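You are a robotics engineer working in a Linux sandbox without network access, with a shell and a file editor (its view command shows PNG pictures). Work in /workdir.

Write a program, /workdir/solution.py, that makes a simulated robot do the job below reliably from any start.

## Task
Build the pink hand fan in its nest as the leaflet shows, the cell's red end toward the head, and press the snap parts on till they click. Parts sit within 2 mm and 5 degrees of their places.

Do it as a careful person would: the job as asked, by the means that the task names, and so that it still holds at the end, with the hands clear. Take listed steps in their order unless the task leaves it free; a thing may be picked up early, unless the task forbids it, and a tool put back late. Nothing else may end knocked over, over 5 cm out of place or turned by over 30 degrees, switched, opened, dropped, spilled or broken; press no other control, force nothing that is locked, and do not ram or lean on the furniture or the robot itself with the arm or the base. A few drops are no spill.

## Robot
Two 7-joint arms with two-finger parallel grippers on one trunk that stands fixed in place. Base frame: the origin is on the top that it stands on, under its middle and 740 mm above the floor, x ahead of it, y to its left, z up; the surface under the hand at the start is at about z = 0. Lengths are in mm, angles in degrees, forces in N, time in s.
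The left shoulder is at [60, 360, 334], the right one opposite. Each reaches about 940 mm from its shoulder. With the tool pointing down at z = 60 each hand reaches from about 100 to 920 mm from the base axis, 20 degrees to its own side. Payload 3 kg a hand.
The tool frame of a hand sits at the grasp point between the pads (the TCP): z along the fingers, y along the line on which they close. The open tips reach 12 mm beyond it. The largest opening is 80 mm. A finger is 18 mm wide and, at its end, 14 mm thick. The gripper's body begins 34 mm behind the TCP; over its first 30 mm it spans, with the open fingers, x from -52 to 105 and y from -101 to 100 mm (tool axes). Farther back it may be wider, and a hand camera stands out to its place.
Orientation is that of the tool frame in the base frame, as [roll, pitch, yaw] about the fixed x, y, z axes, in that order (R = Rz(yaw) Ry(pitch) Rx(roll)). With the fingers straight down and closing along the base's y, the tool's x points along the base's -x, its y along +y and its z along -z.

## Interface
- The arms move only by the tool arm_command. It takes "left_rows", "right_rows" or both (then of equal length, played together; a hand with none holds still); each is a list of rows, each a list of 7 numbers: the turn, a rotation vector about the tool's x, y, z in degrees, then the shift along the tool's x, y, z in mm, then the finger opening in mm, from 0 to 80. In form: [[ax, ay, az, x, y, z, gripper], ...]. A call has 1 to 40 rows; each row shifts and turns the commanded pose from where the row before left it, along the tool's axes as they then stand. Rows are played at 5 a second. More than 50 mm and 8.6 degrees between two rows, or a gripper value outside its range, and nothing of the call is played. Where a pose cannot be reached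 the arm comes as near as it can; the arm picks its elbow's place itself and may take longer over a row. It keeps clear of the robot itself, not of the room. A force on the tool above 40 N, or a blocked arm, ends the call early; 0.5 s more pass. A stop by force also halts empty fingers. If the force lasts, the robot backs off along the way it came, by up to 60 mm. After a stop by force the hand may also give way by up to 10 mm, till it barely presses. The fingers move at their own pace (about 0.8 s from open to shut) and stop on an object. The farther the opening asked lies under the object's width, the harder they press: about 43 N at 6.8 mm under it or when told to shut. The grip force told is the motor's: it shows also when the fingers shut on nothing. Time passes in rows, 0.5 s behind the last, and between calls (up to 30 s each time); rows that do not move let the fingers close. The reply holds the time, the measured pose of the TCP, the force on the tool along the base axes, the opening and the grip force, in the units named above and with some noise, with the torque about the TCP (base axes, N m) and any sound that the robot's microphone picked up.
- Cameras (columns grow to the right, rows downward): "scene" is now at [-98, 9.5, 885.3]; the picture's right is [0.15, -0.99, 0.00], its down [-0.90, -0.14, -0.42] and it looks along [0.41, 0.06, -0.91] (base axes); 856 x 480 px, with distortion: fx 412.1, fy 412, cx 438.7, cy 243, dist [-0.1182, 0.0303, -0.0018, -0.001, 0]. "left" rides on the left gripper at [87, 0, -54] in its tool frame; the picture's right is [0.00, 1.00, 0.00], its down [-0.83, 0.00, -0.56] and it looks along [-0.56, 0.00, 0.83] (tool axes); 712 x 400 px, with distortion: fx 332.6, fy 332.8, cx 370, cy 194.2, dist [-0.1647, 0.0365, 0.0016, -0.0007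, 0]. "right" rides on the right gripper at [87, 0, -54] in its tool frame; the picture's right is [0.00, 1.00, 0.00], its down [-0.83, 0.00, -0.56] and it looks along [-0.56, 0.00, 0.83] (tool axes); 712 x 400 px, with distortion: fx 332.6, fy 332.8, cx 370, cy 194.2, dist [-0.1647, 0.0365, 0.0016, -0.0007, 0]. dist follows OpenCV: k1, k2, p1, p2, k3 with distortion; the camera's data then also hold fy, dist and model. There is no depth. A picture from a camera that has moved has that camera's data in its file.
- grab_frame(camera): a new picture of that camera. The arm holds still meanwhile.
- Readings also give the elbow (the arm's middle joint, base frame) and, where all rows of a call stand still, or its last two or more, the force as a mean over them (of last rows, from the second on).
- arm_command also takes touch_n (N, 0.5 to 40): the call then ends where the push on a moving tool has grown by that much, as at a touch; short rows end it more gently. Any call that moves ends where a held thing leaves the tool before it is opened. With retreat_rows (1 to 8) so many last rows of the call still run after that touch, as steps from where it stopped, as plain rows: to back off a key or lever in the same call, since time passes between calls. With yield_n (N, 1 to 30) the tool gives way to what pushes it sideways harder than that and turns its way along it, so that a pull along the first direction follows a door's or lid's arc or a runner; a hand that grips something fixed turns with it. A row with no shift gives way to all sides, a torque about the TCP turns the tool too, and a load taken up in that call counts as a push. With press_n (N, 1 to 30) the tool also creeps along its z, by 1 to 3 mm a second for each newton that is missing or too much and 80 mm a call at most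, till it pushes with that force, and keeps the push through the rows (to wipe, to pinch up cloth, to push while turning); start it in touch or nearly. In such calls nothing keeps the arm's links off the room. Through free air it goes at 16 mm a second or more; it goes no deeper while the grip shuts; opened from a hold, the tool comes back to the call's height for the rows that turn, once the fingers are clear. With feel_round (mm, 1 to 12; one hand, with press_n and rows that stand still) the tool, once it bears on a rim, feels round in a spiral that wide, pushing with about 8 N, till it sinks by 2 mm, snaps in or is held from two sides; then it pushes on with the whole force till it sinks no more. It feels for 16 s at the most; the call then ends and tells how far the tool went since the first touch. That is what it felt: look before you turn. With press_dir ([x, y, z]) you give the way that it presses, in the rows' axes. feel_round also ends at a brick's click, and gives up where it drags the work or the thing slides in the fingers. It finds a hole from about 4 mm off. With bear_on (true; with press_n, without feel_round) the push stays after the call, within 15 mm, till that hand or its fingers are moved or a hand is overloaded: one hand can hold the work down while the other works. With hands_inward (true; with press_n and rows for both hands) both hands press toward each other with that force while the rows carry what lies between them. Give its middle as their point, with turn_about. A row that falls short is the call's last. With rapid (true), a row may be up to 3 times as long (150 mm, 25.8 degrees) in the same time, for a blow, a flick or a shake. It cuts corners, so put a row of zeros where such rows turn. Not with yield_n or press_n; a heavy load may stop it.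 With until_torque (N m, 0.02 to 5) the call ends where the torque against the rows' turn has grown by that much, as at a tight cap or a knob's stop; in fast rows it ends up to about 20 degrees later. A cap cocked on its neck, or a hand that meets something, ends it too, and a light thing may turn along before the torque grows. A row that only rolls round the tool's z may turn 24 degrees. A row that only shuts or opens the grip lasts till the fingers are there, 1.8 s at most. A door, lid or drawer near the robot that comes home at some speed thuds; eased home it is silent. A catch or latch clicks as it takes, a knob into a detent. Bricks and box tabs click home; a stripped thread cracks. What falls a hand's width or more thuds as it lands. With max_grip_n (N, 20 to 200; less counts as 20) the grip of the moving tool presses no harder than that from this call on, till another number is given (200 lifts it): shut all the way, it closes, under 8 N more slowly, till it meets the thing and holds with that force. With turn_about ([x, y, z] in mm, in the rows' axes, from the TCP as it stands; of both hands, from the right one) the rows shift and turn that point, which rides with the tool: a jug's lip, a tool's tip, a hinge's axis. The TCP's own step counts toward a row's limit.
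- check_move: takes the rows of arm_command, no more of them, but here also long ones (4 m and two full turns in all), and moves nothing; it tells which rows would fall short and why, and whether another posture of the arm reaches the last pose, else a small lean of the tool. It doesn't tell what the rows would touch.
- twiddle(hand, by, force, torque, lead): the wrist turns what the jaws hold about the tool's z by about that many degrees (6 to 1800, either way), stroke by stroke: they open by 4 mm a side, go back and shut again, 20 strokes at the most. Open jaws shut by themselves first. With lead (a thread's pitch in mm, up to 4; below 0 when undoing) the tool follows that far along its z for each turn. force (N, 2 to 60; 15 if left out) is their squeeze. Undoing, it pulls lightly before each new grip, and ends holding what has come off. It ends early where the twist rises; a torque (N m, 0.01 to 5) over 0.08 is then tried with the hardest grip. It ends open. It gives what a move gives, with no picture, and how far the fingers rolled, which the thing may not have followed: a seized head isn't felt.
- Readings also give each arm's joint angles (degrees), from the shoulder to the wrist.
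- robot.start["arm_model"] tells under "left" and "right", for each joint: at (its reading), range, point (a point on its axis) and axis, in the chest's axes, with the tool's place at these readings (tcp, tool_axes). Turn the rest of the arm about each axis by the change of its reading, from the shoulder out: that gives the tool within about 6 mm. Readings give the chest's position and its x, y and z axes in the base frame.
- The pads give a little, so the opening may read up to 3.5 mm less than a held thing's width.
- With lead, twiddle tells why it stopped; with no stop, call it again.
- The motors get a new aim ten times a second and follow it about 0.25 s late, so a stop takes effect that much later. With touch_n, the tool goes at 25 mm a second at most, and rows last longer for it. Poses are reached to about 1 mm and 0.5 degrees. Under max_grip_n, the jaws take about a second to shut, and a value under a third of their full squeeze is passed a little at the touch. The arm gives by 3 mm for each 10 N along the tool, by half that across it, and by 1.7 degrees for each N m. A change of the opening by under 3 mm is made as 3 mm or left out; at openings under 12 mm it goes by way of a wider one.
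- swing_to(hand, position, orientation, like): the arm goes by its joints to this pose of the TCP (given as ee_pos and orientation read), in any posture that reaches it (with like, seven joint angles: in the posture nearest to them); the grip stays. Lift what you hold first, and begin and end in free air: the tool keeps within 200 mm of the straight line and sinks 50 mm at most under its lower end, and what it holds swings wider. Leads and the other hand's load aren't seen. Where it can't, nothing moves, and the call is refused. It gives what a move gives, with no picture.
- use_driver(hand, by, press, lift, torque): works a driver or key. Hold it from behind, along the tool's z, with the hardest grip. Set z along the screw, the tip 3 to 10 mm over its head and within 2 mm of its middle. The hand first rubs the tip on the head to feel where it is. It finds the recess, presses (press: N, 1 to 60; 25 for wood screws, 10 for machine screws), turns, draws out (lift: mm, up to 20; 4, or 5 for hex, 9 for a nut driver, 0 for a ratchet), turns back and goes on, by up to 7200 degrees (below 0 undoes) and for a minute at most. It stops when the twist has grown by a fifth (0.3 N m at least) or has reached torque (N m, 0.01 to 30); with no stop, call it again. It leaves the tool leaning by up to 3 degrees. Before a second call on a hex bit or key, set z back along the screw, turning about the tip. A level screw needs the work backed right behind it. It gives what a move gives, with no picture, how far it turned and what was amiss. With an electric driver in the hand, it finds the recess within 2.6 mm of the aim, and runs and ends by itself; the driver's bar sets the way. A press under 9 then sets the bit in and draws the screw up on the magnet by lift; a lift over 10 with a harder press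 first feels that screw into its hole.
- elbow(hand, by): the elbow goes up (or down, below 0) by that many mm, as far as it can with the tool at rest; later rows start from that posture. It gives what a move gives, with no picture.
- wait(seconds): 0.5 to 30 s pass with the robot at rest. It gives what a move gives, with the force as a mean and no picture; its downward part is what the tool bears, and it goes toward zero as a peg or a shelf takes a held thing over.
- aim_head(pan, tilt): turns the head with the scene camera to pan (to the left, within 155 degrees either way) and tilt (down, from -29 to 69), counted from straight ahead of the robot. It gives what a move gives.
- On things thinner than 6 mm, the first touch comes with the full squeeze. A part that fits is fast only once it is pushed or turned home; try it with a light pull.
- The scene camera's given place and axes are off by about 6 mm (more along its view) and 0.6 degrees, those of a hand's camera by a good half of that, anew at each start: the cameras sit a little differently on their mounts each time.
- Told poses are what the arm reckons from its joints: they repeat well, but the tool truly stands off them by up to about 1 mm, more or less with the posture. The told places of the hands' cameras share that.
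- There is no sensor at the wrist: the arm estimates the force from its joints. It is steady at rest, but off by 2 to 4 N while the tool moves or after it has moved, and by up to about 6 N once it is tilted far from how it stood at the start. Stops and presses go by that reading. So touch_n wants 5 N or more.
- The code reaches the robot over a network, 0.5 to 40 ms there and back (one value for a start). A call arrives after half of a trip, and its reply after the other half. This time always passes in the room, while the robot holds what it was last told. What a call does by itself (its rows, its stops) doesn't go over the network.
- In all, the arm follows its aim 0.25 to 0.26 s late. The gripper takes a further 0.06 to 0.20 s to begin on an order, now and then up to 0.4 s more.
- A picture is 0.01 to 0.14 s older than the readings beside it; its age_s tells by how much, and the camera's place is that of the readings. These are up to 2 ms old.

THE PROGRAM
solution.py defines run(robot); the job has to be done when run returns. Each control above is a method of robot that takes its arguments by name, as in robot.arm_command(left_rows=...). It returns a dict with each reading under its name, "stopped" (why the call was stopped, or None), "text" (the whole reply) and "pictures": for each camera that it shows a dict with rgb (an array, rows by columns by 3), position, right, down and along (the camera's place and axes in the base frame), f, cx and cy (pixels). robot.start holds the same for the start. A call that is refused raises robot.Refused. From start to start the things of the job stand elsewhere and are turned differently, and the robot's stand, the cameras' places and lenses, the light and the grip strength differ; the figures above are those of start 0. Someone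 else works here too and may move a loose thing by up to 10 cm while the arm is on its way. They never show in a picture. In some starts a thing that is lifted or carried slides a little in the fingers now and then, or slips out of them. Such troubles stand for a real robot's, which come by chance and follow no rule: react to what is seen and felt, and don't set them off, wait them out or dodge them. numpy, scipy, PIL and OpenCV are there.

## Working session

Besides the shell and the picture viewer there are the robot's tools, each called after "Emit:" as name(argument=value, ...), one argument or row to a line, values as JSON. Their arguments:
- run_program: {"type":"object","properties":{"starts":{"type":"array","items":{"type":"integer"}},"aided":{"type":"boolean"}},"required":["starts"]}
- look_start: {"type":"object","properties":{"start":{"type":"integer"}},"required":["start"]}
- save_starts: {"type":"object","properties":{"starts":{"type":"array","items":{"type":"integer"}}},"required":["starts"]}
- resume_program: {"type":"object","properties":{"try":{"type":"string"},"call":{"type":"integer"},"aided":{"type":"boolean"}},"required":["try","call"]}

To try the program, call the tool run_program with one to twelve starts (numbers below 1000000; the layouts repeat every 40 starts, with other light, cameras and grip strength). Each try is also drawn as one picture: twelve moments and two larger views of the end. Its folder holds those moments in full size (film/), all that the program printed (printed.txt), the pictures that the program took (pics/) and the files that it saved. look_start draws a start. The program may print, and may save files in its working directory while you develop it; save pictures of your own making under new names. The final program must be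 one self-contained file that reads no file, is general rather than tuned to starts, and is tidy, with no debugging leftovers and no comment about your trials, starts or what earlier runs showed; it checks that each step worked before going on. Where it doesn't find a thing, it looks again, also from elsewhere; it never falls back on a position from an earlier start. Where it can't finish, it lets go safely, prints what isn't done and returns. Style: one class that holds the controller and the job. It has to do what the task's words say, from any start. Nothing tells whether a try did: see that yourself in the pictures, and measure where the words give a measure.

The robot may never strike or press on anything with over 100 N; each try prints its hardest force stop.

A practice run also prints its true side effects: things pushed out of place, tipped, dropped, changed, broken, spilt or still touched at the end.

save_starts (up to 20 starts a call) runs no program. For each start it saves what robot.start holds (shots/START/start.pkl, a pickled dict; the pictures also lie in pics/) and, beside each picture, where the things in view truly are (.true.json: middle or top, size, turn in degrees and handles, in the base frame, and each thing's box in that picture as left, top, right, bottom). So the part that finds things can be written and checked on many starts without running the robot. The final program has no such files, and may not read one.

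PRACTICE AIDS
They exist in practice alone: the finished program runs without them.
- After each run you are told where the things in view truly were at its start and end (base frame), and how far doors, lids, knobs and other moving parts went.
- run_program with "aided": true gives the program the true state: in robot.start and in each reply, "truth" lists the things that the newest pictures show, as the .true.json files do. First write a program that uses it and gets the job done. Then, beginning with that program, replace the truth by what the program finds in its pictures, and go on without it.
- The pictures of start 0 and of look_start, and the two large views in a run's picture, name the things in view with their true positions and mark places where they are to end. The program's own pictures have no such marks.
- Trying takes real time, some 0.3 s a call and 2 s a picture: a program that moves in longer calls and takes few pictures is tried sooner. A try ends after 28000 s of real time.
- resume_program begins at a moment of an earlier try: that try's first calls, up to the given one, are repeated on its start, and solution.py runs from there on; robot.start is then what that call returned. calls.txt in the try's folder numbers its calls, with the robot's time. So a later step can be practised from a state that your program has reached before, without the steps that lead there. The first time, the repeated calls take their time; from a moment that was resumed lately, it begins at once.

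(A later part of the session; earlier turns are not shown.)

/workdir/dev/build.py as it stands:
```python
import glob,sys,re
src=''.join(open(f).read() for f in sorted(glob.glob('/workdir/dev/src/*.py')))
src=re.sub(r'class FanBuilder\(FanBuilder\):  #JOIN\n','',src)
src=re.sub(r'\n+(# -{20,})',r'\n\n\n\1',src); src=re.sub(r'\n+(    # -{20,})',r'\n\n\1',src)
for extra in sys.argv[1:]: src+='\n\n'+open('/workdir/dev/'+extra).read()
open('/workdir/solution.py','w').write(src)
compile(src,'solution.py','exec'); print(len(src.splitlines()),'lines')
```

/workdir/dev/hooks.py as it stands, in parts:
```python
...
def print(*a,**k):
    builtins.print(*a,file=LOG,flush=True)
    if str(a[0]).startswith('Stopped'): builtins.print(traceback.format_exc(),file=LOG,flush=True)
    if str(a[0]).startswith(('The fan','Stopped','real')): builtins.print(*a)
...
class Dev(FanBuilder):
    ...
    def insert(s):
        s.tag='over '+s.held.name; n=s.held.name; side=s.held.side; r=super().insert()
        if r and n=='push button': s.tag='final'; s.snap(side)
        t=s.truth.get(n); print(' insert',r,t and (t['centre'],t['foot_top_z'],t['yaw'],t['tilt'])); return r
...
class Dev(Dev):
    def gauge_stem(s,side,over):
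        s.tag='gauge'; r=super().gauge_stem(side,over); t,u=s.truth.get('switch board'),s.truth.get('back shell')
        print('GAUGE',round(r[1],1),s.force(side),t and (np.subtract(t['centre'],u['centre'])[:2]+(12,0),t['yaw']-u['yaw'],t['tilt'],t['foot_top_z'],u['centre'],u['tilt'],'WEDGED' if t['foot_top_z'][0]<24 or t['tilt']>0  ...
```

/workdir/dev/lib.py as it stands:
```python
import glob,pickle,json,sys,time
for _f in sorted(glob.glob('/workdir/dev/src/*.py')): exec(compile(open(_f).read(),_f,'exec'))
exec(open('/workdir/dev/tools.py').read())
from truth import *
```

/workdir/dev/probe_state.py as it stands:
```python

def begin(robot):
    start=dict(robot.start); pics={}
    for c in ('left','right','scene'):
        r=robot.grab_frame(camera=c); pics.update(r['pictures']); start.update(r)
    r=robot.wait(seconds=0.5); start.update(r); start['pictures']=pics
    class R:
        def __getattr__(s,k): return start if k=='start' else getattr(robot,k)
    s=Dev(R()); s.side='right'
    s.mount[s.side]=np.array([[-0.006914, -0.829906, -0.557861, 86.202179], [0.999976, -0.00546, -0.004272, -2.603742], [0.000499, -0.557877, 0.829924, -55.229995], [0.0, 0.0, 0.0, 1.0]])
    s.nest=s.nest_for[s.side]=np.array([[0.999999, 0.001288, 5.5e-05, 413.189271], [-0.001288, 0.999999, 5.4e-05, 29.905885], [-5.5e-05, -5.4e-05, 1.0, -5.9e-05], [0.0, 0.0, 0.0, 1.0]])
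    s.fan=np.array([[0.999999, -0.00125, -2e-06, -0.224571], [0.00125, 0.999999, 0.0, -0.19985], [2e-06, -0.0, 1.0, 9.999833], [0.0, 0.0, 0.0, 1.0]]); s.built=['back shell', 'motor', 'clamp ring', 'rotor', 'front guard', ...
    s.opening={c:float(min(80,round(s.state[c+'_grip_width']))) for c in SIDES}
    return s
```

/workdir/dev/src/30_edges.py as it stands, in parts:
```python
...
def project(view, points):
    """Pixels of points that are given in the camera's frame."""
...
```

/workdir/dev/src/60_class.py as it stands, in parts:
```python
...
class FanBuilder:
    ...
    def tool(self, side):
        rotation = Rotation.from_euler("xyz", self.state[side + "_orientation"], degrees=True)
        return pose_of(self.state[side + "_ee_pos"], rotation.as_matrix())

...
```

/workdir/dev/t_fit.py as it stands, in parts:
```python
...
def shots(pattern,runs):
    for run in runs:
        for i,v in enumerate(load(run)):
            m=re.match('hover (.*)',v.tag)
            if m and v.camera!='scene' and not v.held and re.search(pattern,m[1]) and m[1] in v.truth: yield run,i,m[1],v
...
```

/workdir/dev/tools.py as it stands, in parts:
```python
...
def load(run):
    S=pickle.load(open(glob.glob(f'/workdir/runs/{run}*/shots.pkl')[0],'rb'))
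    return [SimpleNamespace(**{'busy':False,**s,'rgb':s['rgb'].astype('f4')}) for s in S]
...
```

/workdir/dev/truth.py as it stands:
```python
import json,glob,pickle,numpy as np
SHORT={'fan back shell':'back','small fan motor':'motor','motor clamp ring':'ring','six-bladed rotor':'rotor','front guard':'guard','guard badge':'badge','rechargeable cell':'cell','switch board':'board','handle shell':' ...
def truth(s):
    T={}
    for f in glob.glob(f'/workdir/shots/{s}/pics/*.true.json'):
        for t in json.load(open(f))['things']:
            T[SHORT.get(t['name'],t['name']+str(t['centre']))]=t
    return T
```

```bash
cd /workdir; sed -n 173,186p runs/074_start323/log.txt | cut -c1-300; sed -n 150,195p dev/src/40_parts*; cat dev/hooks.py 2>/dev/null | head -120 || cat dev/src/hooks.py | head -120
```

```text
===== handle shell 361 477.5
 grip handle shell ('right', 183, 'direct', 49, 70, 0, '', '', '', [68, 70, -2, 46, 2, 64, -3]) 0.2
 fit handle shell [361.33 374.61   0.01] 71 tilt 0 0.89 80
 grip handle shell ('right', 137, 'direct', 49, 71, 0, '', '', '', [67, 69, 2, 47, -2, 64, -3]) 0.2
 gripped [ 0.06 -0.05 -0.15 -0.01] ('TRUE', [0.4, 0.3, 7.4], 0, 0)
 take True 376 33.5 29.2
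 slide True [-0.  0. -0.] [0.68 0.68 0.68 0.68] ('TRUE', [0.2, -0.3, 7.6], 0, 0)
 fan [ 0.25 -0.03  0.31 -0.  ] [-0.22 -0.2   0.07]
 lower 1.0 [[-0.3, -0.3, 0.2], [-0.2, -0.2, -0.4], [0.1, -0.2, 1.0]] [ 0.1 -1.   3.1] 384
 lower 1.7 [[-0.3, -0.4, -0.4], [0.4, -0.5, 0.1], [0.6, -0.1, 2.7]] [ 1.  -1.2  1.8] 392
 press True 1.6/3 1.6/6 1.5/9 1.1/13 1.0/16 0.2/15 0.4/6 [0.49 0.32]
 insert True ([305.0, 30.0, 29.0], [20.0, 38.0], -90.0, 0)
GAUGE 1.9 [-0.3  0.5  0.2] (array([ 2., -1.]), -2.0, 1, [23.0, 44.0], [353.0, 30.0, 20.0], 0, 'WEDGED')
 lower 0.1 [[0.3, -0.7, 0.1], [0.3, 0.0, 0.3], [0.4, 0.2, 1.1]] [ 1.7 -0.6  4.8] 410
    least: the lowest colour score worth a closer look. rides: whether it is apt to lie on other things.
    main: the hold that serves to fit it. spare: holds that only get it out of a tight spot.
    snaps: how far it stands proud of its seat before it clicks in, if it does.
    thumb: height of its top and the opening of the fingers that press on it.
    shy: how far from the fan's head it keeps while it comes down past it.
    gentle: whether it is let go without a push, which could wedge the switch board on its pegs.
    """
    return SimpleNamespace(seat=shift(seat[0], 0, seat[1]), least=least, main=main, spare=spare or [main], turns=turns,
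                           round=len(turns) > 1, snaps=snaps, thumb=thumb, rides=rides, shy=shy, gentle=gentle)


# In the order of the leaflet.
PARTS = {
    "back shell": part((0, 0), 0.4, hold(34.3, 1.5, 9.7, -66),
                       *(hold(34.3, tips, 9.7, x) for tips in (1, 5.5) for x in (-66, -90, -115)),
                       hold(31, 3.8, 8, yaws=range(30, 360, 60))),
    "motor": part((0, 3), 0.5, hold(24, 6.8, 14, yaws=ANY), *(hold(24, tips, 14, yaws=ANY) for tips in (1, 5)),
                  turns=ANY),
    "clamp ring": part((0, 9), 0.52, hold(34, 1.5, 10, yaws=ANY), hold(34, 0.5, 10, yaws=ANY),
                       turns=ANY, snaps=1.5, thumb=(10, 14)),
    "rotor": part((0, 20), 0.55, hold(25, 8.3, 14, yaws=ANY), turns=range(0, 360, 60), snaps=1.5, thumb=(14, 0)),
    "front guard": part((0, 14), 0.53, hold(28, 24.8, 32, yaws=ANY), turns=ANY, snaps=1.5, thumb=(32, 0)),
    "badge": part((0, 38), 0.68, hold(36, 2, 10, yaws=ANY), hold(36, 0.5, 10, yaws=ANY),
                  turns=ANY, snaps=1.5, thumb=(10, 0)),
    "cell": part((-126.6, 4.6), 0.42, hold(18, 6.5, 13),
                 *(hold(18, tips, 13, x) for tips in (1.5, 6.5) for x in (0, 12, -12, 23, -23)),
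                 *(hold(65, tips, 18, yaws=LENGTHWISE) for tips in (3, 11.5)), snaps=5.2, thumb=(18, 0), rides=True),
    "switch board": part((-68, 14), 0.3, hold(12, 3, 9.3), hold(12, 2.5, 9.3, yaws=range(0, 360, 90)),
                         hold(6, 10.5, 18.8, yaws=ANY), rides=True, gentle=True),
    "handle shell": part((-108.5, 10.2), 0.55, hold(34, 4, 17.4),
                         *(hold(34, tips, 17.4, x) for tips in (2, 11.5) for x in (0, 25, -25, 45, -45)),
                         snaps=1.5, thumb=(17, 0), shy=2.5, gentle=True),
    "push button": part((-68, 28), 0.62, hold(15, 2, 9, yaws=ANY), hold(15, 0.3, 9, yaws=ANY),
                        turns=ACROSS, snaps=1.5, thumb=(9, 0)),
}
MODELS["cell rest"] = CELL_REST
# What fingers have to keep clear of: the back shell's head is a bowl.
SOLIDS = {**MODELS, "back shell": [prism(circle(48), 0, 4), *MODELS["back shell"][2:],
                                   *(prism(sector(46, 48, a, a + 45), 0, 17.2) for a in range(0, 360, 45))]}
# What shows of the switch's stem above the handle shell, in the frame of the shell's hole.
HOLE, STEM = shift(-68, 0, 27.4), [prism(circle(3), 2.1, 5.4, "light", "top sides")]
HOVER = 50.0        # how far above a grip or a seat the hand stops to look


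def main_grip(name, yaw):
    """The tool's pose, in a part's frame, for the hold that serves to fit it."""
import pickle,time,traceback
np.set_printoptions(suppress=True,linewidth=200,precision=2)
def six(T): return np.r_[T[:3,3],turn_vector(T)]
TN={'fan back shell':'back shell','small fan motor':'motor','motor clamp ring':'clamp ring','six-bladed rotor':'rotor','front guard':'front guard','guard badge':'badge','rechargeable cell':'cell','switch board':'switch board','handle shell':'handle shell','push button':'push button','hand fan leaflet':'leaflet','cell rest':'cell rest'}
import builtins
LOG=open('log.txt','w')
def print(*a,**k):
    builtins.print(*a,file=LOG,flush=True)
    if str(a[0]).startswith('Stopped'): builtins.print(traceback.format_exc(),file=LOG,flush=True)
    if str(a[0]).startswith(('The fan','Stopped','real')): builtins.print(*a)
FOLLOW=[]; follow0=follow
def follow(*a):
    r=follow0(*a); FOLLOW.append(r.max()); return r
class Dev(FanBuilder):
    def __init__(s,robot):
        super().__init__(robot); s.shots=[]; s.truth={}; s.note(robot.start); s.tag=''; s.n=0; s.pressing=False; s.log=None
    def note(s,r):
        for t in r.get('truth') or []: s.truth[TN.get(t['name'],t['name'])]=t
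    def call(s,c,**a):
        try: r=super().call(c,**a)
        except s.robot.Refused as e:
            print('  REFUSED',c,a.get('hand'),np.round(a.get('position',0)),np.round(s.joints(a['hand'])).astype(int).tolist() if 'hand' in a else '',np.round(a.get('like',0)).astype(int).tolist(),str(e)[:30]); raise
        s.note(r); s.n+=1
        if c=='swing_to' and (r['stopped'] or np.abs(s.joints(a['hand'])-a['like']).max()>8): print('  swing',a['hand'],np.round(a['position']),np.round(a['like']),np.round(s.joints(a['hand'])-a['like']),r['stopped'])
        if s.pressing and c=='arm_command': side=[k for k in SIDES if k+'_rows' in a][0]; s.plog.append('%.1f/%.0f'%((s.tool(side)-s.goal)[2,3],s.force(side)[2]))
        if r.get('heard') and not s.pressing: print('  HEARD',r['heard'],s.n)
        if r.get('stopped') and 'as much as was asked' not in r['stopped']: print('  STOP',s.n,c,r['stopped'][:200])
        if 'feel_round' in a: print('  FEEL',r['stopped'])
        return r
    def snap(s,cam):
        v=super().snap(cam); d=dict(vars(v)); d['rgb']=np.clip(v.rgb,0,255).astype('u1'); d['tag']=s.tag; d['mount']=s.mount[cam]
        if cam in SIDES: d['tool']=s.tool(cam); d['w']=s.state[cam+'_grip_width']
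        d.update(truth=dict(s.truth),nest=s.nest,fan=s.fan,built=list(s.built),places=dict(s.places),held=s.held and {k:v for k,v in vars(s.held).items() if k not in ('view','grip')},time=s.state['time'],flat=np.packbits(s.flat),room=[solid(b.corners) for b in s.room],leaflet=s.leaflet,nest_for=dict(s.nest_for),joints={k:s.joints(k) for k in SIDES}); s.shots.append(d); return v
    def route(s,side,goal,refused):
        t=time.process_time(); p=super().route(side,goal,refused); t=time.process_time()-t
        if p is None or len(p)>2 or t>1: print('  route',side,np.round(tool_at(side,goal)[:3,3]),None if p is None else len(p),len(refused),round(t,1))
        return p
    def calibrate(s,side):
        s.tag='nest'; super().calibrate(side); print('calib',side,six(s.mount[side]),six(s.nest_for[side])[[0,1,5]] if side in s.nest_for else None,s.gains[side],s.state['time'])
    def survey(s):
        s.tag='scene'; super().survey(); print('survey',s.n,' '.join(f'{n.split()[-1]}({p[0,3]:.0f},{p[1,3]:.0f})' for n,p in s.places.items()))
    def search(s,n):
        print(' search',n); r=super().search(n); print(' search ->',r); return r
    def install(s,n): print('=====',n,s.n,s.state['time']); return super().install(n)
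    def hover_over(s,n,f):
        s.tag='hover '+n; return super().hover_over(n,f)
    def choose_grip(s,n,f,leaning=True):
        t=time.process_time(); g=super().choose_grip(n,f,leaning)
        if not leaning: print(' handy?',n,np.round(s.places[n][:2,3]),round(yaw_of(s.places[n])),g and (g.side,round(g.cost),g.direct)); return g
        print(' grip',n,None if g is None else (g.side,round(g.cost),'direct' if g.direct else 'aside',g.opening,round(yaw_of(g.tool@DOWN)),round(tilt_of(g.tool@DOWN)),'drawn' if g.drawn is not None else '','blind' if g.blind else '',g.sweep or '',np.round(g.posture).astype(int).tolist()),round(time.process_time()-t,1)); return g
    def fit_part(s,v,n,g):
        f=super().fit_part(v,n,g); print(' fit',n,six(f.pose)[:3],round(yaw_of(f.pose)),'tilt',round(tilt_of(f.pose)),round(f.share,2),f.count); return f
    def examine(s,v,n):
        r=super().examine(v,n)
        t=s.truth.get(n)
        if not r or n in s.slipped: print(' sure' if r else ' unsure',n,n in s.places and six(s.places[n])[:3],len(s.shots)-1,t and (t['centre'],t['tilt']))
        return r
    def note_slip(s):
        print(' SLIP',s.held.name,(s.tool(s.held.side)@s.held.pose)[:3,3].round(),s.n,len(s.shots)); super().note_slip()
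    def reach(s,g):
        r=super().reach(g)
        if not r: print(' reach False',(s.tool(g.side)-g.tool)[:3,3],s.force(g.side),list(s.places))
        return r
    def fit_toppled(s,v,n,g):
        f=super().fit_toppled(v,n,g)
        if f: print(' toppled',n,six(f.pose)[:3],'tilt',round(tilt_of(f.pose)),round(f.share,2),f.count)
        return f
    def take(s,n,g):
        r=super().take(n,g); print(' take',r,s.n,s.state[g.side+'_grip_width'],s.state[g.side+'_finger_force']); return r
    def measure_grip(s,g,v):
        s.shots[-1]['tag']='gripped '+s.held.name; was=s.held.pose; super().measure_grip(g,v); print(' gripped',six(s.held.pose@inv(was))[[0,1,2,5]],s.rel())
    def rel(s):
        t=s.truth.get(s.held.name)
        return t and ('TRUE',placed(inv(s.tool(s.held.side)),t['centre']).round(1).tolist(),t['tilt'],round(wrapped(t['yaw']+90-yaw_of(s.tool(s.held.side)@DOWN),180)))
    def glide(s,side,goal,step=20.0,**o):
        r=super().glide(side,goal,step,**o)
        if s.log is not None: s.log.append((s.tool(side)-goal)[:3,3].round(1).tolist())
        return r
    def follow_slide(s,v):
        r=super().follow_slide(v); print(' slide',r,six(s.held.pose@inv(s.held.gripped))[[0,2,4]],np.round(FOLLOW[-4:],2),s.rel()); return r
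    def fit_fan(s,v):
        p=super().fit_fan(v); print(' fan',six(inv(s.nest_for[v.camera])@p@inv(s.fan))[[0,1,2,5]],six(s.fan)[[0,1,5]]); return p
    def lower(s,side,goal,*o):
        s.log=[]; h=super().lower(side,goal,*o); s.goal=goal; print(' lower',round(h,1),s.log[-3:],s.force(side),s.n); s.log=None; return h
    def press(s,side,limit,lowest,rest):
        n=s.n; s.plog=[]; s.pressing=True; super().press(side,limit,lowest,rest); s.pressing=False; print(' press',s.clicked,' '.join(s.plog),(s.tool(side)-s.goal)[:2,3])
    def insert(s):
        s.tag='over '+s.held.name; n=s.held.name; side=s.held.side; r=super().insert()
        if r and n=='push button': s.tag='final'; s.snap(side)
        t=s.truth.get(n); print(' insert',r,t and (t['centre'],t['foot_top_z'],t['yaw'],t['tilt'])); return r
    def move_aside(s,n,**k): print('--- move aside',n,k); return super().move_aside(n,**k)
    def put_aside(s):
        n=s.held.name; s.tag='aside '+n; r=super().put_aside(); print(' aside',n,r,six(s.places[n])[[0,1,5]] if n in s.places else None); return r
def run(robot):
    x=Dev(robot); t=time.time()
    try: x.build()
    finally: pickle.dump(x.shots,open('shots.pkl','wb')); print('real',round(time.time()-t),'cpu',round(time.process_time()))
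class Dev(Dev):
    def gauge_stem(s,side,over):
        s.tag='gauge'; r=super().gauge_stem(side,over); t,u=s.truth.get('switch board'),s.truth.get('back shell')
        print('GAUGE',round(r[1],1),s.force(side),t and (np.subtract(t['centre'],u['centre'])[:2]+(12,0),t['yaw']-u['yaw'],t['tilt'],t['foot_top_z'],u['centre'],u['tilt'],'WEDGED' if t['foot_top_z'][0]<24 or t['tilt']>0 else '')); return r
```

```bash
cd /workdir; cat > dev/order.py <<'E'
def run(robot):
    r=robot.start; side='right'
    print('start',r['right_ee_pos'],r['right_force'],r['right_grip_width'])
    for t in r.get('truth') or []: print(t['name'],t['centre'],t['foot_top_z'],t['tilt'])
    robot.arm_command(right_rows=[[0,0,0,0,0,-3,0]]*4+[[0,0,0,0,0,-10,0]]*3)
    s=begin(robot); s.over=s.tool(s.side)[:3,:3]; s.hole,off=s.gauge_stem(s.side,s.over); t=s.truth['handle shell']; print('   cover',t['centre'],t['foot_top_z'],t['tilt'])
E
python dev/build.py hooks.py probe_state.py x_probe.py order.py
```

```text
2068 lines
```

Emit:
resume_program(
  try="074_start323",
  call=423,
  aided=true,
)

```text
start 323: the program ran to its end; ended at 530 s after 9 calls; force stops 0; side effects: none; picture: runs/077_start323/film.png
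truly, at the start (base frame, mm): fan back shell middle [366.0, 215.0, 10.0], turned -85.0 degrees; small fan motor middle [104.0, -220.0, 13.0], turned -98.0 degrees; switch board middle [257.0, -257.0, 10.0], turned -152.0 degrees; motor clamp ring middle [423.0, -329.0, 5.0], turned 14.0 degrees; six-bladed rotor middle [295.0, -319.0, 7.0], turned -110.0 degrees; front guard middle [538.0, 393.0, 16.0], turned -160.0 degrees; guard badge middle [407.0, -227.0, 5.0], turned 151.0 degrees; rechargeable cell middle [396.0, 26.0, 19.0], turned -65.0 degrees; handle shell middle [361.0, 375.0, 9.0], turned -18.0 degrees; push button middle [455.0, -107.0, 5.0], turned -35.0 degrees; hand fan leaflet middle [610.0, 54.0, 133.0], turned -88.0 degrees; unfinished fan middle [381.0, -463.0, 34.0], turned -93.0 degrees; unfinished fan middle [466.0, -547.0, 34.0], turned -87.0 degrees; cell rest middle [288.0, -135.0, 9.0], turned -90.0 degrees; unfinished fan middle [291.0, -549.0, 34.0], turned -85.0 degrees; unfinished fan middle [466.0, -628.0, 34.0], turned -92.0 degrees
truly, at the end (base frame, mm): fan back shell middle [353.0, 30.0, 20.0], turned -90.0 degrees; switch board middle [343.0, 29.0, 34.0], turned -92.0 degrees; motor clamp ring middle [413.0, 30.0, 24.0], turned 38.0 degrees; six-bladed rotor middle [413.0, 30.0, 37.0], turned -27.0 degrees; front guard middle [413.0, 30.0, 40.0], turned 160.0 degrees; guard badge middle [413.0, 30.0, 53.0], turned 171.0 degrees; handle shell middle [305.0, 30.0, 30.0], turned -90.0 degrees; push button middle [455.0, -107.0, 5.0], turned -35.0 degrees; cell rest middle [288.0, -135.0, 9.0], turned -90.0 degrees; hand fan leaflet middle [610.0, 54.0, 133.0], turned -88.0 degrees
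```

```bash
cd /workdir; cat runs/077_start323/log.txt | cut -c1-250
```

```text
start [305.5, 30.0, 50.8] [-1.4, -3.2, 15.5] 0.0
fan back shell [353.0, 30.0, 20.0] [10.0, 30.0] 0
small fan motor [413.0, 30.0, 25.0] [13.0, 38.0] 0
switch board [343.0, 29.0, 34.0] [24.0, 44.0] 1
motor clamp ring [413.0, 30.0, 24.0] [19.0, 29.0] 0
six-bladed rotor [413.0, 30.0, 37.0] [30.0, 44.0] 0
front guard [413.0, 30.0, 40.0] [24.0, 56.0] 0
guard badge [413.0, 30.0, 53.0] [48.0, 58.0] 0
rechargeable cell [287.0, 30.0, 24.0] [12.0, 37.0] 35
handle shell [305.0, 31.0, 30.0] [21.0, 39.0] 0
push button [455.0, -107.0, 5.0] [0.0, 9.0] 0
cell rest [288.0, -135.0, 9.0] [0.0, 18.0] 0
hand fan leaflet [610.0, 54.0, 133.0] [0.0, 265.0] 0
GAUGE 1.3 [-0.2 -1.  -0.3] (array([ 2., -1.]), -2.0, 2, [23.0, 44.0], [353.0, 30.0, 20.0], 0, 'WEDGED')
   cover [305.0, 30.0, 30.0] [21.0, 39.0] 0
```

```bash
cd /workdir; sed -n 163,172p runs/074_start323/log.txt | cut -c1-300; python - <<'E'
import pickle
import sys; sys.path.insert(0,'dev')
S=pickle.load(open('/workdir/runs/074_start323/shots.pkl','rb'))
for i,d in enumerate(S):
    t=d['truth'].get('switch board')
    if 'switch board' in d['built']: print(i,d['tag'],d['time'],t['centre'],t['foot_top_z'],t['yaw'],t['tilt'])
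E
ls runs/074_start323/pics | tail -20
```

```text
===== switch board 338 449.9
 grip switch board ('left', 53, 'direct', 27, -62, 0, '', '', '', [72, 39, 1, 103, -1, 38, 11]) 0.2
 fit switch board [ 259.5  -260.75    0.  ] -62 tilt 0 0.99 82
 grip switch board ('left', 43, 'direct', 27, -62, 0, '', '', '', [71, 39, 1, 103, -1, 38, 11]) 0.2
 gripped [ 0.04  0.12 -0.06 -0.27] ('TRUE', [4.0, -0.7, 5.3], 0, 0)
 take True 351 11.2 28.7
 slide True [ 0. -0.  0.] [0.85 0.85 0.85 0.85] ('TRUE', [4.2, 0.4, 5.1], 0, 0)
 fan [ 0.06 -0.08  0.39 -0.02] [-0.33  0.07  0.21]
 lower -0.2 [[0.2, 0.2, -0.2], [0.0, -0.1, -0.1], [-0.1, 0.1, -0.2]] [0.9 0.3 1.3] 359
 insert True ([340.0, 30.0, 34.0], [24.0, 44.0], -90.0, 0)
43 hover handle shell 487.6 [340.0, 30.0, 34.0] [24.0, 44.0] -90.0 0
44 gripped handle shell 495.1 [340.0, 30.0, 34.0] [24.0, 44.0] -90.0 0
45 over handle shell 501.7 [340.0, 30.0, 34.0] [24.0, 44.0] -90.0 0
46 gauge 529.8 [343.0, 29.0, 34.0] [23.0, 44.0] -92.0 1
47 gauge 547.0 [343.0, 30.0, 34.0] [23.0, 44.0] -91.0 2
48 gauge 563.9 [343.0, 30.0, 34.0] [23.0, 44.0] -91.0 2
49 gauge 580.8 [343.0, 30.0, 34.0] [23.0, 44.0] -91.0 2
50 hover push button 585.6 [343.0, 30.0, 34.0] [23.0, 44.0] -91.0 2
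51 gripped push button 593.5 [343.0, 30.0, 34.0] [23.0, 44.0] -91.0 2
52 over push button 599.7 [343.0, 30.0, 34.0] [23.0, 44.0] -91.0 2
53 over push button 611.4 [343.0, 30.0, 34.0] [23.0, 44.0] -91.0 2
54 final 627.2 [343.0, 28.0, 34.0] [23.0, 44.0] -91.0 2
447_right.json
447_right.png
474_right.json
474_right.png
488_right.json
488_right.png
501_right.json
501_right.png
515_right.json
515_right.png
520_right.json
520_right.png
528_right.json
528_right.png
535_right.json
535_right.png
545_right.json
545_right.png
561_right.json
561_right.png
```

```bash
cd /workdir; cat > solution.py <<'E'
def run(robot):
    r=robot.start
    print('start',r['right_ee_pos'],r['right_force'],r['right_grip_width'])
    for t in r.get('truth') or []:
        if t['name'] in('switch board','handle shell','fan back shell'): print(t['name'],t['centre'],t['foot_top_z'],t['yaw'],t['tilt'])
E
```

```text
(no output)
```

Emit:
resume_program(
  try="074_start323",
  call=410,
  aided=true,
)

```text
start 323: the program ran to its end; ended at 509 s after 0 calls; force stops 0; side effects: hf cover is still touched; picture: runs/078_start323/film.png
truly, at the start (base frame, mm): fan back shell middle [366.0, 215.0, 10.0], turned -85.0 degrees; small fan motor middle [104.0, -220.0, 13.0], turned -98.0 degrees; switch board middle [257.0, -257.0, 10.0], turned -152.0 degrees; motor clamp ring middle [423.0, -329.0, 5.0], turned 14.0 degrees; six-bladed rotor middle [295.0, -319.0, 7.0], turned -110.0 degrees; front guard middle [538.0, 393.0, 16.0], turned -160.0 degrees; guard badge middle [407.0, -227.0, 5.0], turned 151.0 degrees; rechargeable cell middle [396.0, 26.0, 19.0], turned -65.0 degrees; handle shell middle [361.0, 375.0, 9.0], turned -18.0 degrees; push button middle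 [455.0, -107.0, 5.0], turned -35.0 degrees; hand fan leaflet middle [610.0, 54.0, 133.0], turned -88.0 degrees; unfinished fan middle [381.0, -463.0, 34.0], turned -93.0 degrees; unfinished fan middle [466.0, -547.0, 34.0], turned -87.0 degrees; cell rest middle [288.0, -135.0, 9.0], turned -90.0 degrees; unfinished fan middle [291.0, -549.0, 34.0], turned -85.0 degrees; unfinished fan middle [466.0, -628.0, 34.0], turned -92.0 degrees
truly, at the end (base frame, mm): fan back shell middle [353.0, 30.0, 20.0], turned -90.0 degrees; switch board middle [343.0, 29.0, 34.0], turned -92.0 degrees; front guard middle [413.0, 30.0, 40.0], turned 160.0 degrees; handle shell middle [305.0, 30.0, 30.0], turned -90.0 degrees; push button middle [455.0, -107.0, 5.0], turned -35.0 degrees; cell rest middle [288.0, -135.0, 9.0], turned -90.0 degrees; hand fan leaflet middle [610.0, 54.0, 133.0], turned -88.0 degrees
start [304.6, 29.7, 37.8] [0.1, -1.0, 3.1] 33.5
fan back shell [353.0, 30.0, 20.0] [10.0, 30.0] -90.0 0
switch board [343.0, 29.0, 34.0] [24.0, 44.0] -92.0 1
handle shell [305.0, 30.0, 30.0] [21.0, 39.0] -90.0 0
```

```bash
cd /workdir; cat $(ls -d runs/* | tail -1)/printed.txt
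```

```text
start [304.6, 29.7, 37.8] [0.1, -1.0, 3.1] 33.5
fan back shell [353.0, 30.0, 20.0] [10.0, 30.0] -90.0 0
switch board [343.0, 29.0, 34.0] [24.0, 44.0] -92.0 1
handle shell [305.0, 30.0, 30.0] [21.0, 39.0] -90.0 0
```

```bash
cd /workdir; sed -n 1,200p dev/src/60_class* | grep -n "def glide" -A32 | cut -c1-160; grep -n "def call" -A22 dev/src/60_class* | cut -c1-160
```

```text
61:    def glide(self, side, goal, step=20.0, **options):
62-        """Moves a hand in a straight line and tells whether it got there."""
63-        for _ in range(3):
64-            reply = self.call("arm_command", **{side + "_rows": self.rows_to(side, goal, step)}, **options)
65-            if options or "left the tool" not in str(reply["stopped"]):
66-                break
67-        miss = inv(goal) @ self.tool(side)
68-        if not reply["stopped"] and norm(miss[:3, 3]) < 2:
69-            self.aim[side] = goal @ nudge(0.35 * np.r_[miss[:3, 3], turn_vector(miss)])
70-        return not reply["stopped"] and norm(miss[:3, 3]) < 4
71-
72-    def can_glide(self, side, goal):
73-        return "fall short" not in self.robot.check_move(**{side + "_rows": self.rows_to(side, goal, 20.0)})["text"]
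74-
75-    def set_fingers(self, side, opening):
76-        self.opening[side] = float(opening)
77-        return self.call("arm_command", **{side + "_rows": [[0, 0, 0, 0, 0, 0, self.opening[side]]]})
78-
79-    # ------------------------------------------------------------ long moves
80-
81-    def tool_balls(self, side):
82-        """The hand, its fingers and what it holds, as balls in the tool frame."""
83-        if not self.held or self.held.side != side:
84-            return np.r_[HAND_BALLS, finger_balls(self.opening[side])]
85-        points = np.concatenate([np.r_[body.corners, body.edges[:, 0]] for body in MODELS[self.held.name]])
86-        points = placed(self.held.pose, points[np.unique((points / 10).round(), axis=0, return_index=True)[1]])
87-        fingers = finger_balls(self.state[side + "_grip_width"])
88-        return np.r_[HAND_BALLS, fingers, np.c_[points, np.full(len(points), 3.0)]]
89-
90-    def obstacles(self, without=None):
91-        return self.room + self.known_bodies(without)
92-
93-    def known_bodies(self, without=None):
35:    def call(self, control, **arguments):
36-        reply = getattr(self.robot, control)(**arguments)
37-        self.state.update(reply)
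38-        if control not in ("wait", "grab_frame"):
39-            self.aim = {}
40-        self.clicked |= any(word in str(reply.get("heard")) for word in ("snap", "click"))
41-        return reply
42-
43-    def tool(self, side):
44-        rotation = Rotation.from_euler("xyz", self.state[side + "_orientation"], degrees=True)
45-        return pose_of(self.state[side + "_ee_pos"], rotation.as_matrix())
46-
47-    def joints(self, side):
48-        return np.array(self.state[side + "_joint angles"], float)
49-
50-    def force(self, side):
51-        return np.array(self.state[side + "_force"], float)
52-
53-    def rows_to(self, side, goal, step):
54-        """Rows that lead straight to a goal, step mm at a time."""
55-        way = inv(self.aim.get(side, self.tool(side))) @ goal
56-        rotation = turn_vector(way)
57-        count = int(np.clip(np.ceil(max(norm(way[:3, 3]) / step, norm(rotation) / 6)), 1, 38))
```

```bash
cd /workdir; cat > dev/order.py <<'E'
import numpy as np
from scipy.spatial.transform import Rotation as Ro
def run(robot):
    S={'r':robot.start}
    def show(tag,r):
        S['r']=r; T={t['name']:t for t in r.get('truth') or []}
        f=lambda n:(T[n]['centre'],T[n]['foot_top_z'],T[n]['yaw'],T[n]['tilt']) if n in T else None
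        print(tag,r['right_ee_pos'],r['right_force'],r.get('stopped'),r.get('heard'),'B',f('switch board'),'C',f('handle shell'))
    R=Ro.from_euler('xyz',robot.start['right_orientation'],degrees=True).as_matrix()
    def go(x,y,z,step,**o):
        d=R.T@(np.array([304.5+x,29.9+y,36.8+z])-S['r']['right_ee_pos']); n=int(np.ceil(np.linalg.norm(d)/step))
        show((x,y,z),robot.arm_command(right_rows=[[0,0,0,*(d/n).tolist(),0]]*n,**o))
    show('start',robot.start)
    go(-2.5,0,21,4,touch_n=7); go(0,0,17,2,touch_n=7); go(0,0,11,3,touch_n=7)
    for z in (9.5,8,6.5,5,3.5,2,1,0): go(0,0,z,1.6,touch_n=7)
E
cp dev/order.py solution.py
```

```text
(no output)
```

Emit:
resume_program(
  try="074_start323",
  call=406,
  aided=true,
)

```text
start 323: the program ran to its end; ended at 513 s after 11 calls; force stops 0; side effects: hf cover is still touched; picture: runs/079_start323/film.png
truly, at the start (base frame, mm): fan back shell middle [366.0, 215.0, 10.0], turned -85.0 degrees; small fan motor middle [104.0, -220.0, 13.0], turned -98.0 degrees; switch board middle [257.0, -257.0, 10.0], turned -152.0 degrees; motor clamp ring middle [423.0, -329.0, 5.0], turned 14.0 degrees; six-bladed rotor middle [295.0, -319.0, 7.0], turned -110.0 degrees; front guard middle [538.0, 393.0, 16.0], turned -160.0 degrees; guard badge middle [407.0, -227.0, 5.0], turned 151.0 degrees; rechargeable cell middle [396.0, 26.0, 19.0], turned -65.0 degrees; handle shell middle [361.0, 375.0, 9.0], turned -18.0 degrees; push button middle [455.0, -107.0, 5.0], turned -35.0 degrees; hand fan leaflet middle [610.0, 54.0, 133.0], turned -88.0 degrees; unfinished fan middle [381.0, -463.0, 34.0], turned -93.0 degrees; unfinished fan middle [466.0, -547.0, 34.0], turned -87.0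 degrees; cell rest middle [288.0, -135.0, 9.0], turned -90.0 degrees; unfinished fan middle [291.0, -549.0, 34.0], turned -85.0 degrees; unfinished fan middle [466.0, -628.0, 34.0], turned -92.0 degrees
truly, at the end (base frame, mm): fan back shell middle [353.0, 30.0, 20.0], turned -90.0 degrees; switch board middle [342.0, 30.0, 34.0], turned -89.0 degrees; front guard middle [413.0, 30.0, 40.0], turned 160.0 degrees; handle shell middle [305.0, 29.0, 30.0], turned -90.0 degrees; push button middle [455.0, -107.0, 5.0], turned -35.0 degrees; cell rest middle [288.0, -135.0, 9.0], turned -90.0 degrees; hand fan leaflet middle [610.0, 54.0, 133.0], turned -88.0 degrees
start [301.7, 28.8, 71.5] [0.3, -1.7, 1.9] None None B ([340.0, 30.0, 34.0], [24.0, 44.0], -90.0, 0) C ([302.0, 29.0, 64.0], [55.0, 73.0], -90.0, 0)
(-2.5, 0, 21) [302.3, 31.0, 58.0] [3.2, 0.4, 1.6] None None B ([340.0, 30.0, 34.0], [24.0, 44.0], -90.0, 0) C ([303.0, 31.0, 51.0], [42.0, 59.0], -90.0, 0)
(0, 0, 17) [304.2, 29.0, 54.3] [0.1, -0.6, 0.6] None None B ([340.0, 30.0, 34.0], [24.0, 44.0], -90.0, 0) C ([304.0, 29.0, 47.0], [38.0, 55.0], -90.0, 0)
(0, 0, 11) [304.3, 30.4, 47.2] [0.7, -0.2, 1.1] None None B ([340.0, 30.0, 34.0], [24.0, 44.0], -90.0, 0) C ([305.0, 30.0, 40.0], [31.0, 48.0], -90.0, 0)
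(0, 0, 9.5) [304.4, 30.3, 46.1] [0.7, 0.2, 1.6] None None B ([340.0, 30.0, 34.0], [24.0, 44.0], -90.0, 0) C ([305.0, 30.0, 38.0], [30.0, 47.0], -90.0, 0)
(0, 0, 8) [304.6, 29.2, 44.9] [2.7, -0.2, 1.4] None None B ([340.0, 30.0, 34.0], [24.0, 44.0], -90.0, 0) C ([305.0, 29.0, 37.0], [29.0, 46.0], -90.0, 0)
(0, 0, 6.5) [304.5, 29.8, 43.3] [0.9, 0.1, 0.5] None None B ([340.0, 30.0, 34.0], [24.0, 44.0], -90.0, 0) C ([305.0, 30.0, 36.0], [27.0, 44.0], -90.0, 0)
(0, 0, 5) [304.6, 29.7, 42.0] [2.0, 1.2, 0.2] None None B ([340.0, 30.0, 34.0], [24.0, 44.0], -90.0, 0) C ([305.0, 30.0, 34.0], [26.0, 43.0], -90.0, 0)
(0, 0, 3.5) [304.8, 30.5, 40.7] [-0.2, -0.3, 0.7] None None B ([340.0, 30.0, 34.0], [24.0, 44.0], -90.0, 0) C ([305.0, 30.0, 33.0], [24.0, 42.0], -90.0, 0)
(0, 0, 2) [304.6, 30.3, 38.2] [0.8, -0.7, 0.7] None None B ([342.0, 31.0, 34.0], [24.0, 44.0], -90.0, 0) C ([305.0, 30.0, 31.0], [22.0, 39.0], -90.0, 0)
(0, 0, 1) [304.5, 29.4, 38.2] [0.1, -0.1, 0.5] None None B ([342.0, 30.0, 34.0], [24.0, 44.0], -89.0, 0) C ([305.0, 29.0, 31.0], [22.0, 39.0], -90.0, 0)
(0, 0, 0) [304.6, 29.4, 37.8] [0.8, 0.5, 1.7] stopped in row 1 (right hand): the force on the tool changed by as much as was asked; the commanded pose now lies on the row's line, as far along as the tool got None B ([342.0, 30.0, 34.0], [24.0, 44.0], -89.0, 0) C ([305.0, 29.0, 30.0], [21.0, 39.0], -90.0, 0)
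```

```bash
cd /workdir; cat $(ls -d runs/* | tail -1)/printed.txt
```

```text
start [301.7, 28.8, 71.5] [0.3, -1.7, 1.9] None None B ([340.0, 30.0, 34.0], [24.0, 44.0], -90.0, 0) C ([302.0, 29.0, 64.0], [55.0, 73.0], -90.0, 0)
(-2.5, 0, 21) [302.3, 31.0, 58.0] [3.2, 0.4, 1.6] None None B ([340.0, 30.0, 34.0], [24.0, 44.0], -90.0, 0) C ([303.0, 31.0, 51.0], [42.0, 59.0], -90.0, 0)
(0, 0, 17) [304.2, 29.0, 54.3] [0.1, -0.6, 0.6] None None B ([340.0, 30.0, 34.0], [24.0, 44.0], -90.0, 0) C ([304.0, 29.0, 47.0], [38.0, 55.0], -90.0, 0)
(0, 0, 11) [304.3, 30.4, 47.2] [0.7, -0.2, 1.1] None None B ([340.0, 30.0, 34.0], [24.0, 44.0], -90.0, 0) C ([305.0, 30.0, 40.0], [31.0, 48.0], -90.0, 0)
(0, 0, 9.5) [304.4, 30.3, 46.1] [0.7, 0.2, 1.6] None None B ([340.0, 30.0, 34.0], [24.0, 44.0], -90.0, 0) C ([305.0, 30.0, 38.0], [30.0, 47.0], -90.0, 0)
(0, 0, 8) [304.6, 29.2, 44.9] [2.7, -0.2, 1.4] None None B ([340.0, 30.0, 34.0], [24.0, 44.0], -90.0, 0) C ([305.0, 29.0, 37.0], [29.0, 46.0], -90.0, 0)
(0, 0, 6.5) [304.5, 29.8, 43.3] [0.9, 0.1, 0.5] None None B ([340.0, 30.0, 34.0], [24.0, 44.0], -90.0, 0) C ([305.0, 30.0, 36.0], [27.0, 44.0], -90.0, 0)
(0, 0, 5) [304.6, 29.7, 42.0] [2.0, 1.2, 0.2] None None B ([340.0, 30.0, 34.0], [24.0, 44.0], -90.0, 0) C ([305.0, 30.0, 34.0], [26.0, 43.0], -90.0, 0)
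(0, 0, 3.5) [304.8, 30.5, 40.7] [-0.2, -0.3, 0.7] None None B ([340.0, 30.0, 34.0], [24.0, 44.0], -90.0, 0) C ([305.0, 30.0, 33.0], [24.0, 42.0], -90.0, 0)
(0, 0, 2) [304.6, 30.3, 38.2] [0.8, -0.7, 0.7] None None B ([342.0, 31.0, 34.0], [24.0, 44.0], -90.0, 0) C ([305.0, 30.0, 31.0], [22.0, 39.0], -90.0, 0)
(0, 0, 1) [304.5, 29.4, 38.2] [0.1, -0.1, 0.5] None None B ([342.0, 30.0, 34.0], [24.0, 44.0], -89.0, 0) C ([305.0, 29.0, 31.0], [22.0, 39.0], -90.0, 0)
(0, 0, 0) [304.6, 29.4, 37.8] [0.8, 0.5, 1.7] stopped in row 1 (right hand): the force on the tool changed by as much as was asked; the commanded pose now lies on the row's line, as far along as the tool got None B ([342.0, 30.0, 34.0], [24.0, 44.0], -89.0, 0) C ([305.0, 29.0, 30.0], [21.0, 39.0], -90.0, 0)
```

```bash
cd /workdir; sed -n 30,40p dev/src/40_parts*; cat dev/t_stem2.py; ls runs | cut -d_ -f1 | uniq -c | tail -32 | tr '\n' ' '
```

```text
                    prism(circle(13.85), 24, 32, "pale", "top crease")],
    "badge": [prism(circle(17.2), 0, 10.2, "yellow", "top crease")],
    "cell": posed(shift(z=9) @ turn(1, 90), [prism(circle(9), -32.3, 22.3, "blue"), prism(circle(9), 22.3, 31.4, "red"),
                                             prism(circle(9), 31.4, 32.5, "blue", "face")]),
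    "switch board": [prism(oblong(-20, 12, -12, 12), 0, 1.6, "green", "top bottom"),
                     prism(oblong(-6, 6, -6, 6), 1.6, 9.3, "black"), prism(circle(3), 9.3, 18.8, "light", "top sides"),
                     prism(oblong(-18, -12.4, -3, 3), 1.6, 2.6, "black", "top bottom"),
                     *(dot(circle(2, -15, y)[::2], 1.6) for y in (7.5, -7.5))],
    "handle shell": [prism(oblong(-59.3, 59.3, -17.1, 17.1), 0, 17.4, "pink"), dot(circle(4.5, 40.5), 17.4)],
    "push button": [prism(circle(7.5), 0.4, 8, "light", "bottom sides"), prism(circle(7.15), 8, 9, "light", "top")],
}
"""t_stem2.py RUNS: stem offset from the cover's hole, from the last picture of an unaided try"""
from lib import *
STEM=[prism(circle(3),29.5,32.8,'light','top sides')]
COVER=posed(PARTS['handle shell'].seat,MODELS['handle shell'])
ims=[]
for d in sorted(sum((glob.glob(f'/workdir/runs/{r}_start*') for r in sys.argv[1:]),[])):
    f=sorted(glob.glob(d+'/pics/*.json'))[-1]; c=json.load(open(f))
    v=SimpleNamespace(camera='x',pose=told_pose(c),rgb=cv2.imread(f[:-5]+'.png')[...,::-1].astype('f4'),focal=np.array([c['f'],c['fy']]),dist=c['dist'],centre=np.array([c['cx'],c['cy']]),covers=[])
    p=np.array(c['position']); a=np.array(c['along']); dn=np.array(c['down']); t=p-86.6*(-0.562*a-0.827*dn)+53.6*(0.827*a-0.562*dn)
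    fan=shift(t[0]+68,t[1],PLATE)
    v.rgb*=np.float32(130/np.percentile(v.rgb,75))
    cov=fit_pose([v],COVER,fan,[2,2,1.5,.3,.3,1],(12,8,5,3,2.5,2.5))
    st=fit_pose([v],posed(shift(-68),STEM),cov.pose,[2,2,.02,.01,.01,.01],(8,6,4,2.5,2.5)); o=(inv(cov.pose)@st.pose)[:2,3]
    print(d[-4:],o.round(1),'|%.1f|'%norm(o),'share %.2f %.2f'%(cov.share,st.share),'cover z %.1f'%(cov.pose[2,3]-PLATE))
     12 048      12 049      12 050      12 051      12 052       1 053       1 054       1 055       1 056       1 057       1 058       1 059       1 060       1 061       1 062       1 063       1 064       1 065       1 066       1 067       1 068       1 069      12 070      12 071       1 072      12 073      12 074       1 075       1 076       1 077       1 078       1 079 
```

```bash
cd /workdir/dev; cat > /tmp/v.py <<'E'
import sys; sys.path.insert(0,'/workdir/dev')
from lib import *
S=pickle.load(open('/workdir/runs/074_start323/shots.pkl','rb'))
ims=[]
for i,d in enumerate(S):
    if ('switch board' in d['tag'] or d['tag'] in('over handle shell','gauge')) and i>38 and i<48:
        v=SimpleNamespace(**d); t=d['truth']['switch board']['centre']
        p=project(v,np.array([t],float))[0] if 'project' in globals() else None
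        print(i,d['tag'],p)
        x,y=np.round(p[:2]).astype(int); c=d['rgb'][max(0,y-60):y+60,max(0,x-70):x+70]
        ims.append(cv2.resize(c,(560,480),interpolation=cv2.INTER_CUBIC))
ims=ims[:6]+[ims[0]*0]*(6-len(ims[:6]))
cv2.imwrite('/tmp/v.png',np.vstack([np.hstack(ims[:3]),np.hstack(ims[3:])])[...,::-1])
E
grep -n "^def " src/10_geom* | cut -c1-100; python /tmp/v.py
```

```text
4:def spin(axis, angle):
16:def pose_of(position, rotation):
22:def shift(x=0.0, y=0.0, z=0.0, yaw=0.0):
26:def turn(axis, angle):
30:def nudge(six):
35:def turn_vector(pose):
39:def placed(pose, points):
43:def bearing(vector):
47:def yaw_of(pose):
51:def tilt_of(pose):
55:def wrapped(angle, period=360):
59:def unit(vectors):
63:def circle(radius, x=0.0, y=0.0):
68:def oblong(x0, x1, y0, y1):
72:def level(outline, height):
76:def sector(inner, outer, start, end):
40 hover switch board [ 5.43e+08 -5.43e+08]Traceback (most recent call last):
  File "/tmp/v.py", line 11, in <module>
    ims.append(cv2.resize(c,(560,480),interpolation=cv2.INTER_CUBIC))
               ~~~~~~~~~~^^^^^^^^^^^^^^^^^^^^^^^^^^^^^^^^^^^^^^^^^^^
cv2.error: OpenCV(4.12.0) /io/opencv/modules/imgproc/src/resize.cpp:4208: error: (-215:Assertion failed) !ssize.empty() in function 'resize'
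```

```bash
cd /workdir/dev; grep -n "def project" -A10 src/* | cut -c1-170; grep -n "^def " lib.py
```

```text
src/30_edges.py:78:def project(view, points):
src/30_edges.py-79-    """Pixels of points that are given in the camera's frame."""
src/30_edges.py-80-    x, y = points[..., 0] / points[..., 2], points[..., 1] / points[..., 2]
src/30_edges.py-81-    k1, k2, p1, p2 = view.dist[:4]
src/30_edges.py-82-    r2 = x * x + y * y
src/30_edges.py-83-    radial = 1 + k1 * r2 + k2 * r2 * r2
src/30_edges.py-84-    bent = [x * radial + 2 * p1 * x * y + p2 * (r2 + 2 * x * x), y * radial + 2 * p2 * x * y + p1 * (r2 + 2 * y * y)]
src/30_edges.py-85-    return np.stack(bent, -1) * view.focal + view.centre
src/30_edges.py-86-
src/30_edges.py-87-
src/30_edges.py-88-def in_sight(view, points, border=4):
```

```bash
cd /workdir/dev; sed -i 's/p=project(v,np.array(\[t\],float))\[0\]/p=project(v,placed(inv(v.pose),np.array([t],float)))[0]/' /tmp/v.py; sed -i 's/max(0,y-60):y+60,max(0,x-70):x+70/max(0,y-45):y+45,max(0,x-52):x+53/' /tmp/v.py; python /tmp/v.py
```

```text
40 hover switch board [368.83 209.12]
41 gripped switch board [369.31 314.39]
42 over switch board [373.12 314.55]
45 over handle shell [376.8  280.81]
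46 gauge [375.57 195.48]
47 gauge [375.04 198.92]
```

View /tmp/v.png

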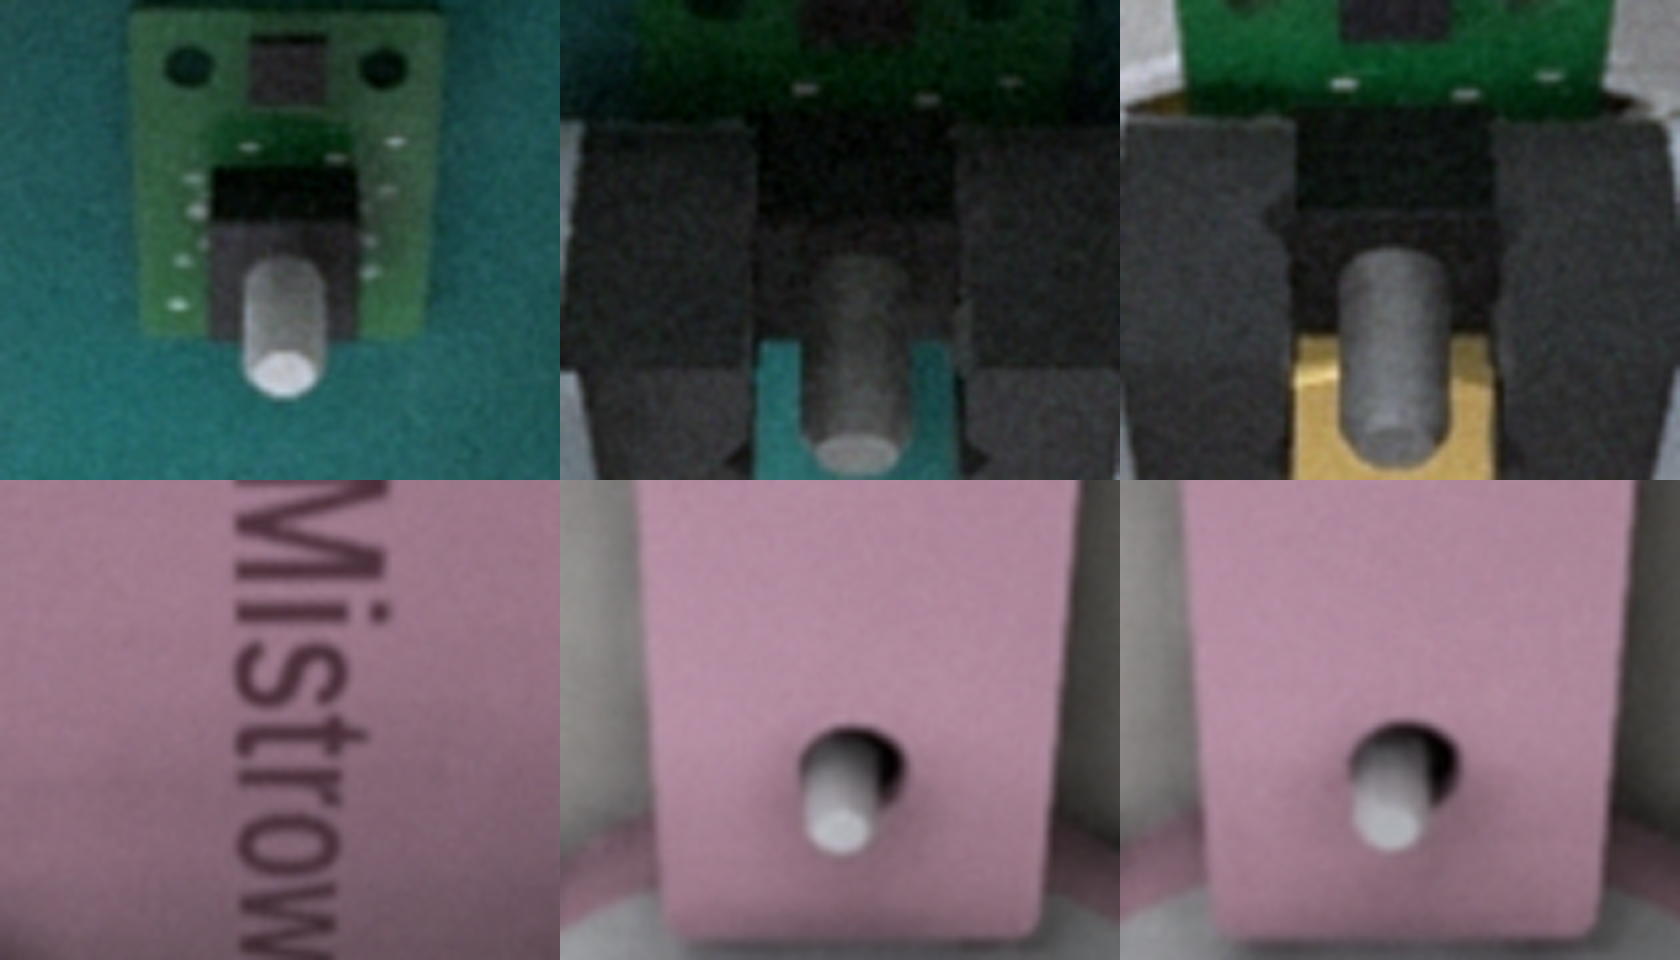

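```bash
cd /workdir; cat > dev/order.py <<'E'
import numpy as np
from scipy.spatial.transform import Rotation as Ro
def run(robot):
    S={'r':robot.start}
    def show(tag,r):
        S['r']=r; T={t['name']:t for t in r.get('truth') or []}
        f=lambda n:' '.join('%.0f'%v for v in [*T[n]['centre'],*T[n]['foot_top_z'],T[n]['yaw'],T[n]['tilt']]) if n in T else None
        print(tag,np.round(np.array(r['right_ee_pos'])-(304.5,29.9,36.8),1),r['right_force'],bool(r.get('stopped')),r.get('heard') or '','B',f('switch board'),'C',f('handle shell'),'S',f('fan back shell'))
    R=Ro.from_euler('xyz',robot.start['right_orientation'],degrees=True).as_matrix()
    def by(x,y,z,n=1,**o):
        d=R.T@(x,y,z); show((x,y,z),robot.arm_command(right_rows=[[0,0,0,*(d/n).tolist(),0]]*n,**o))
    show('start',robot.start)
    by(0,0.5,-14,4); by(2.5,0,-4,3); by(0,0,-6,2)
    for _ in range(20): by(0,0,-0.5)
E
cp dev/order.py solution.py
```

```text
(no output)
```

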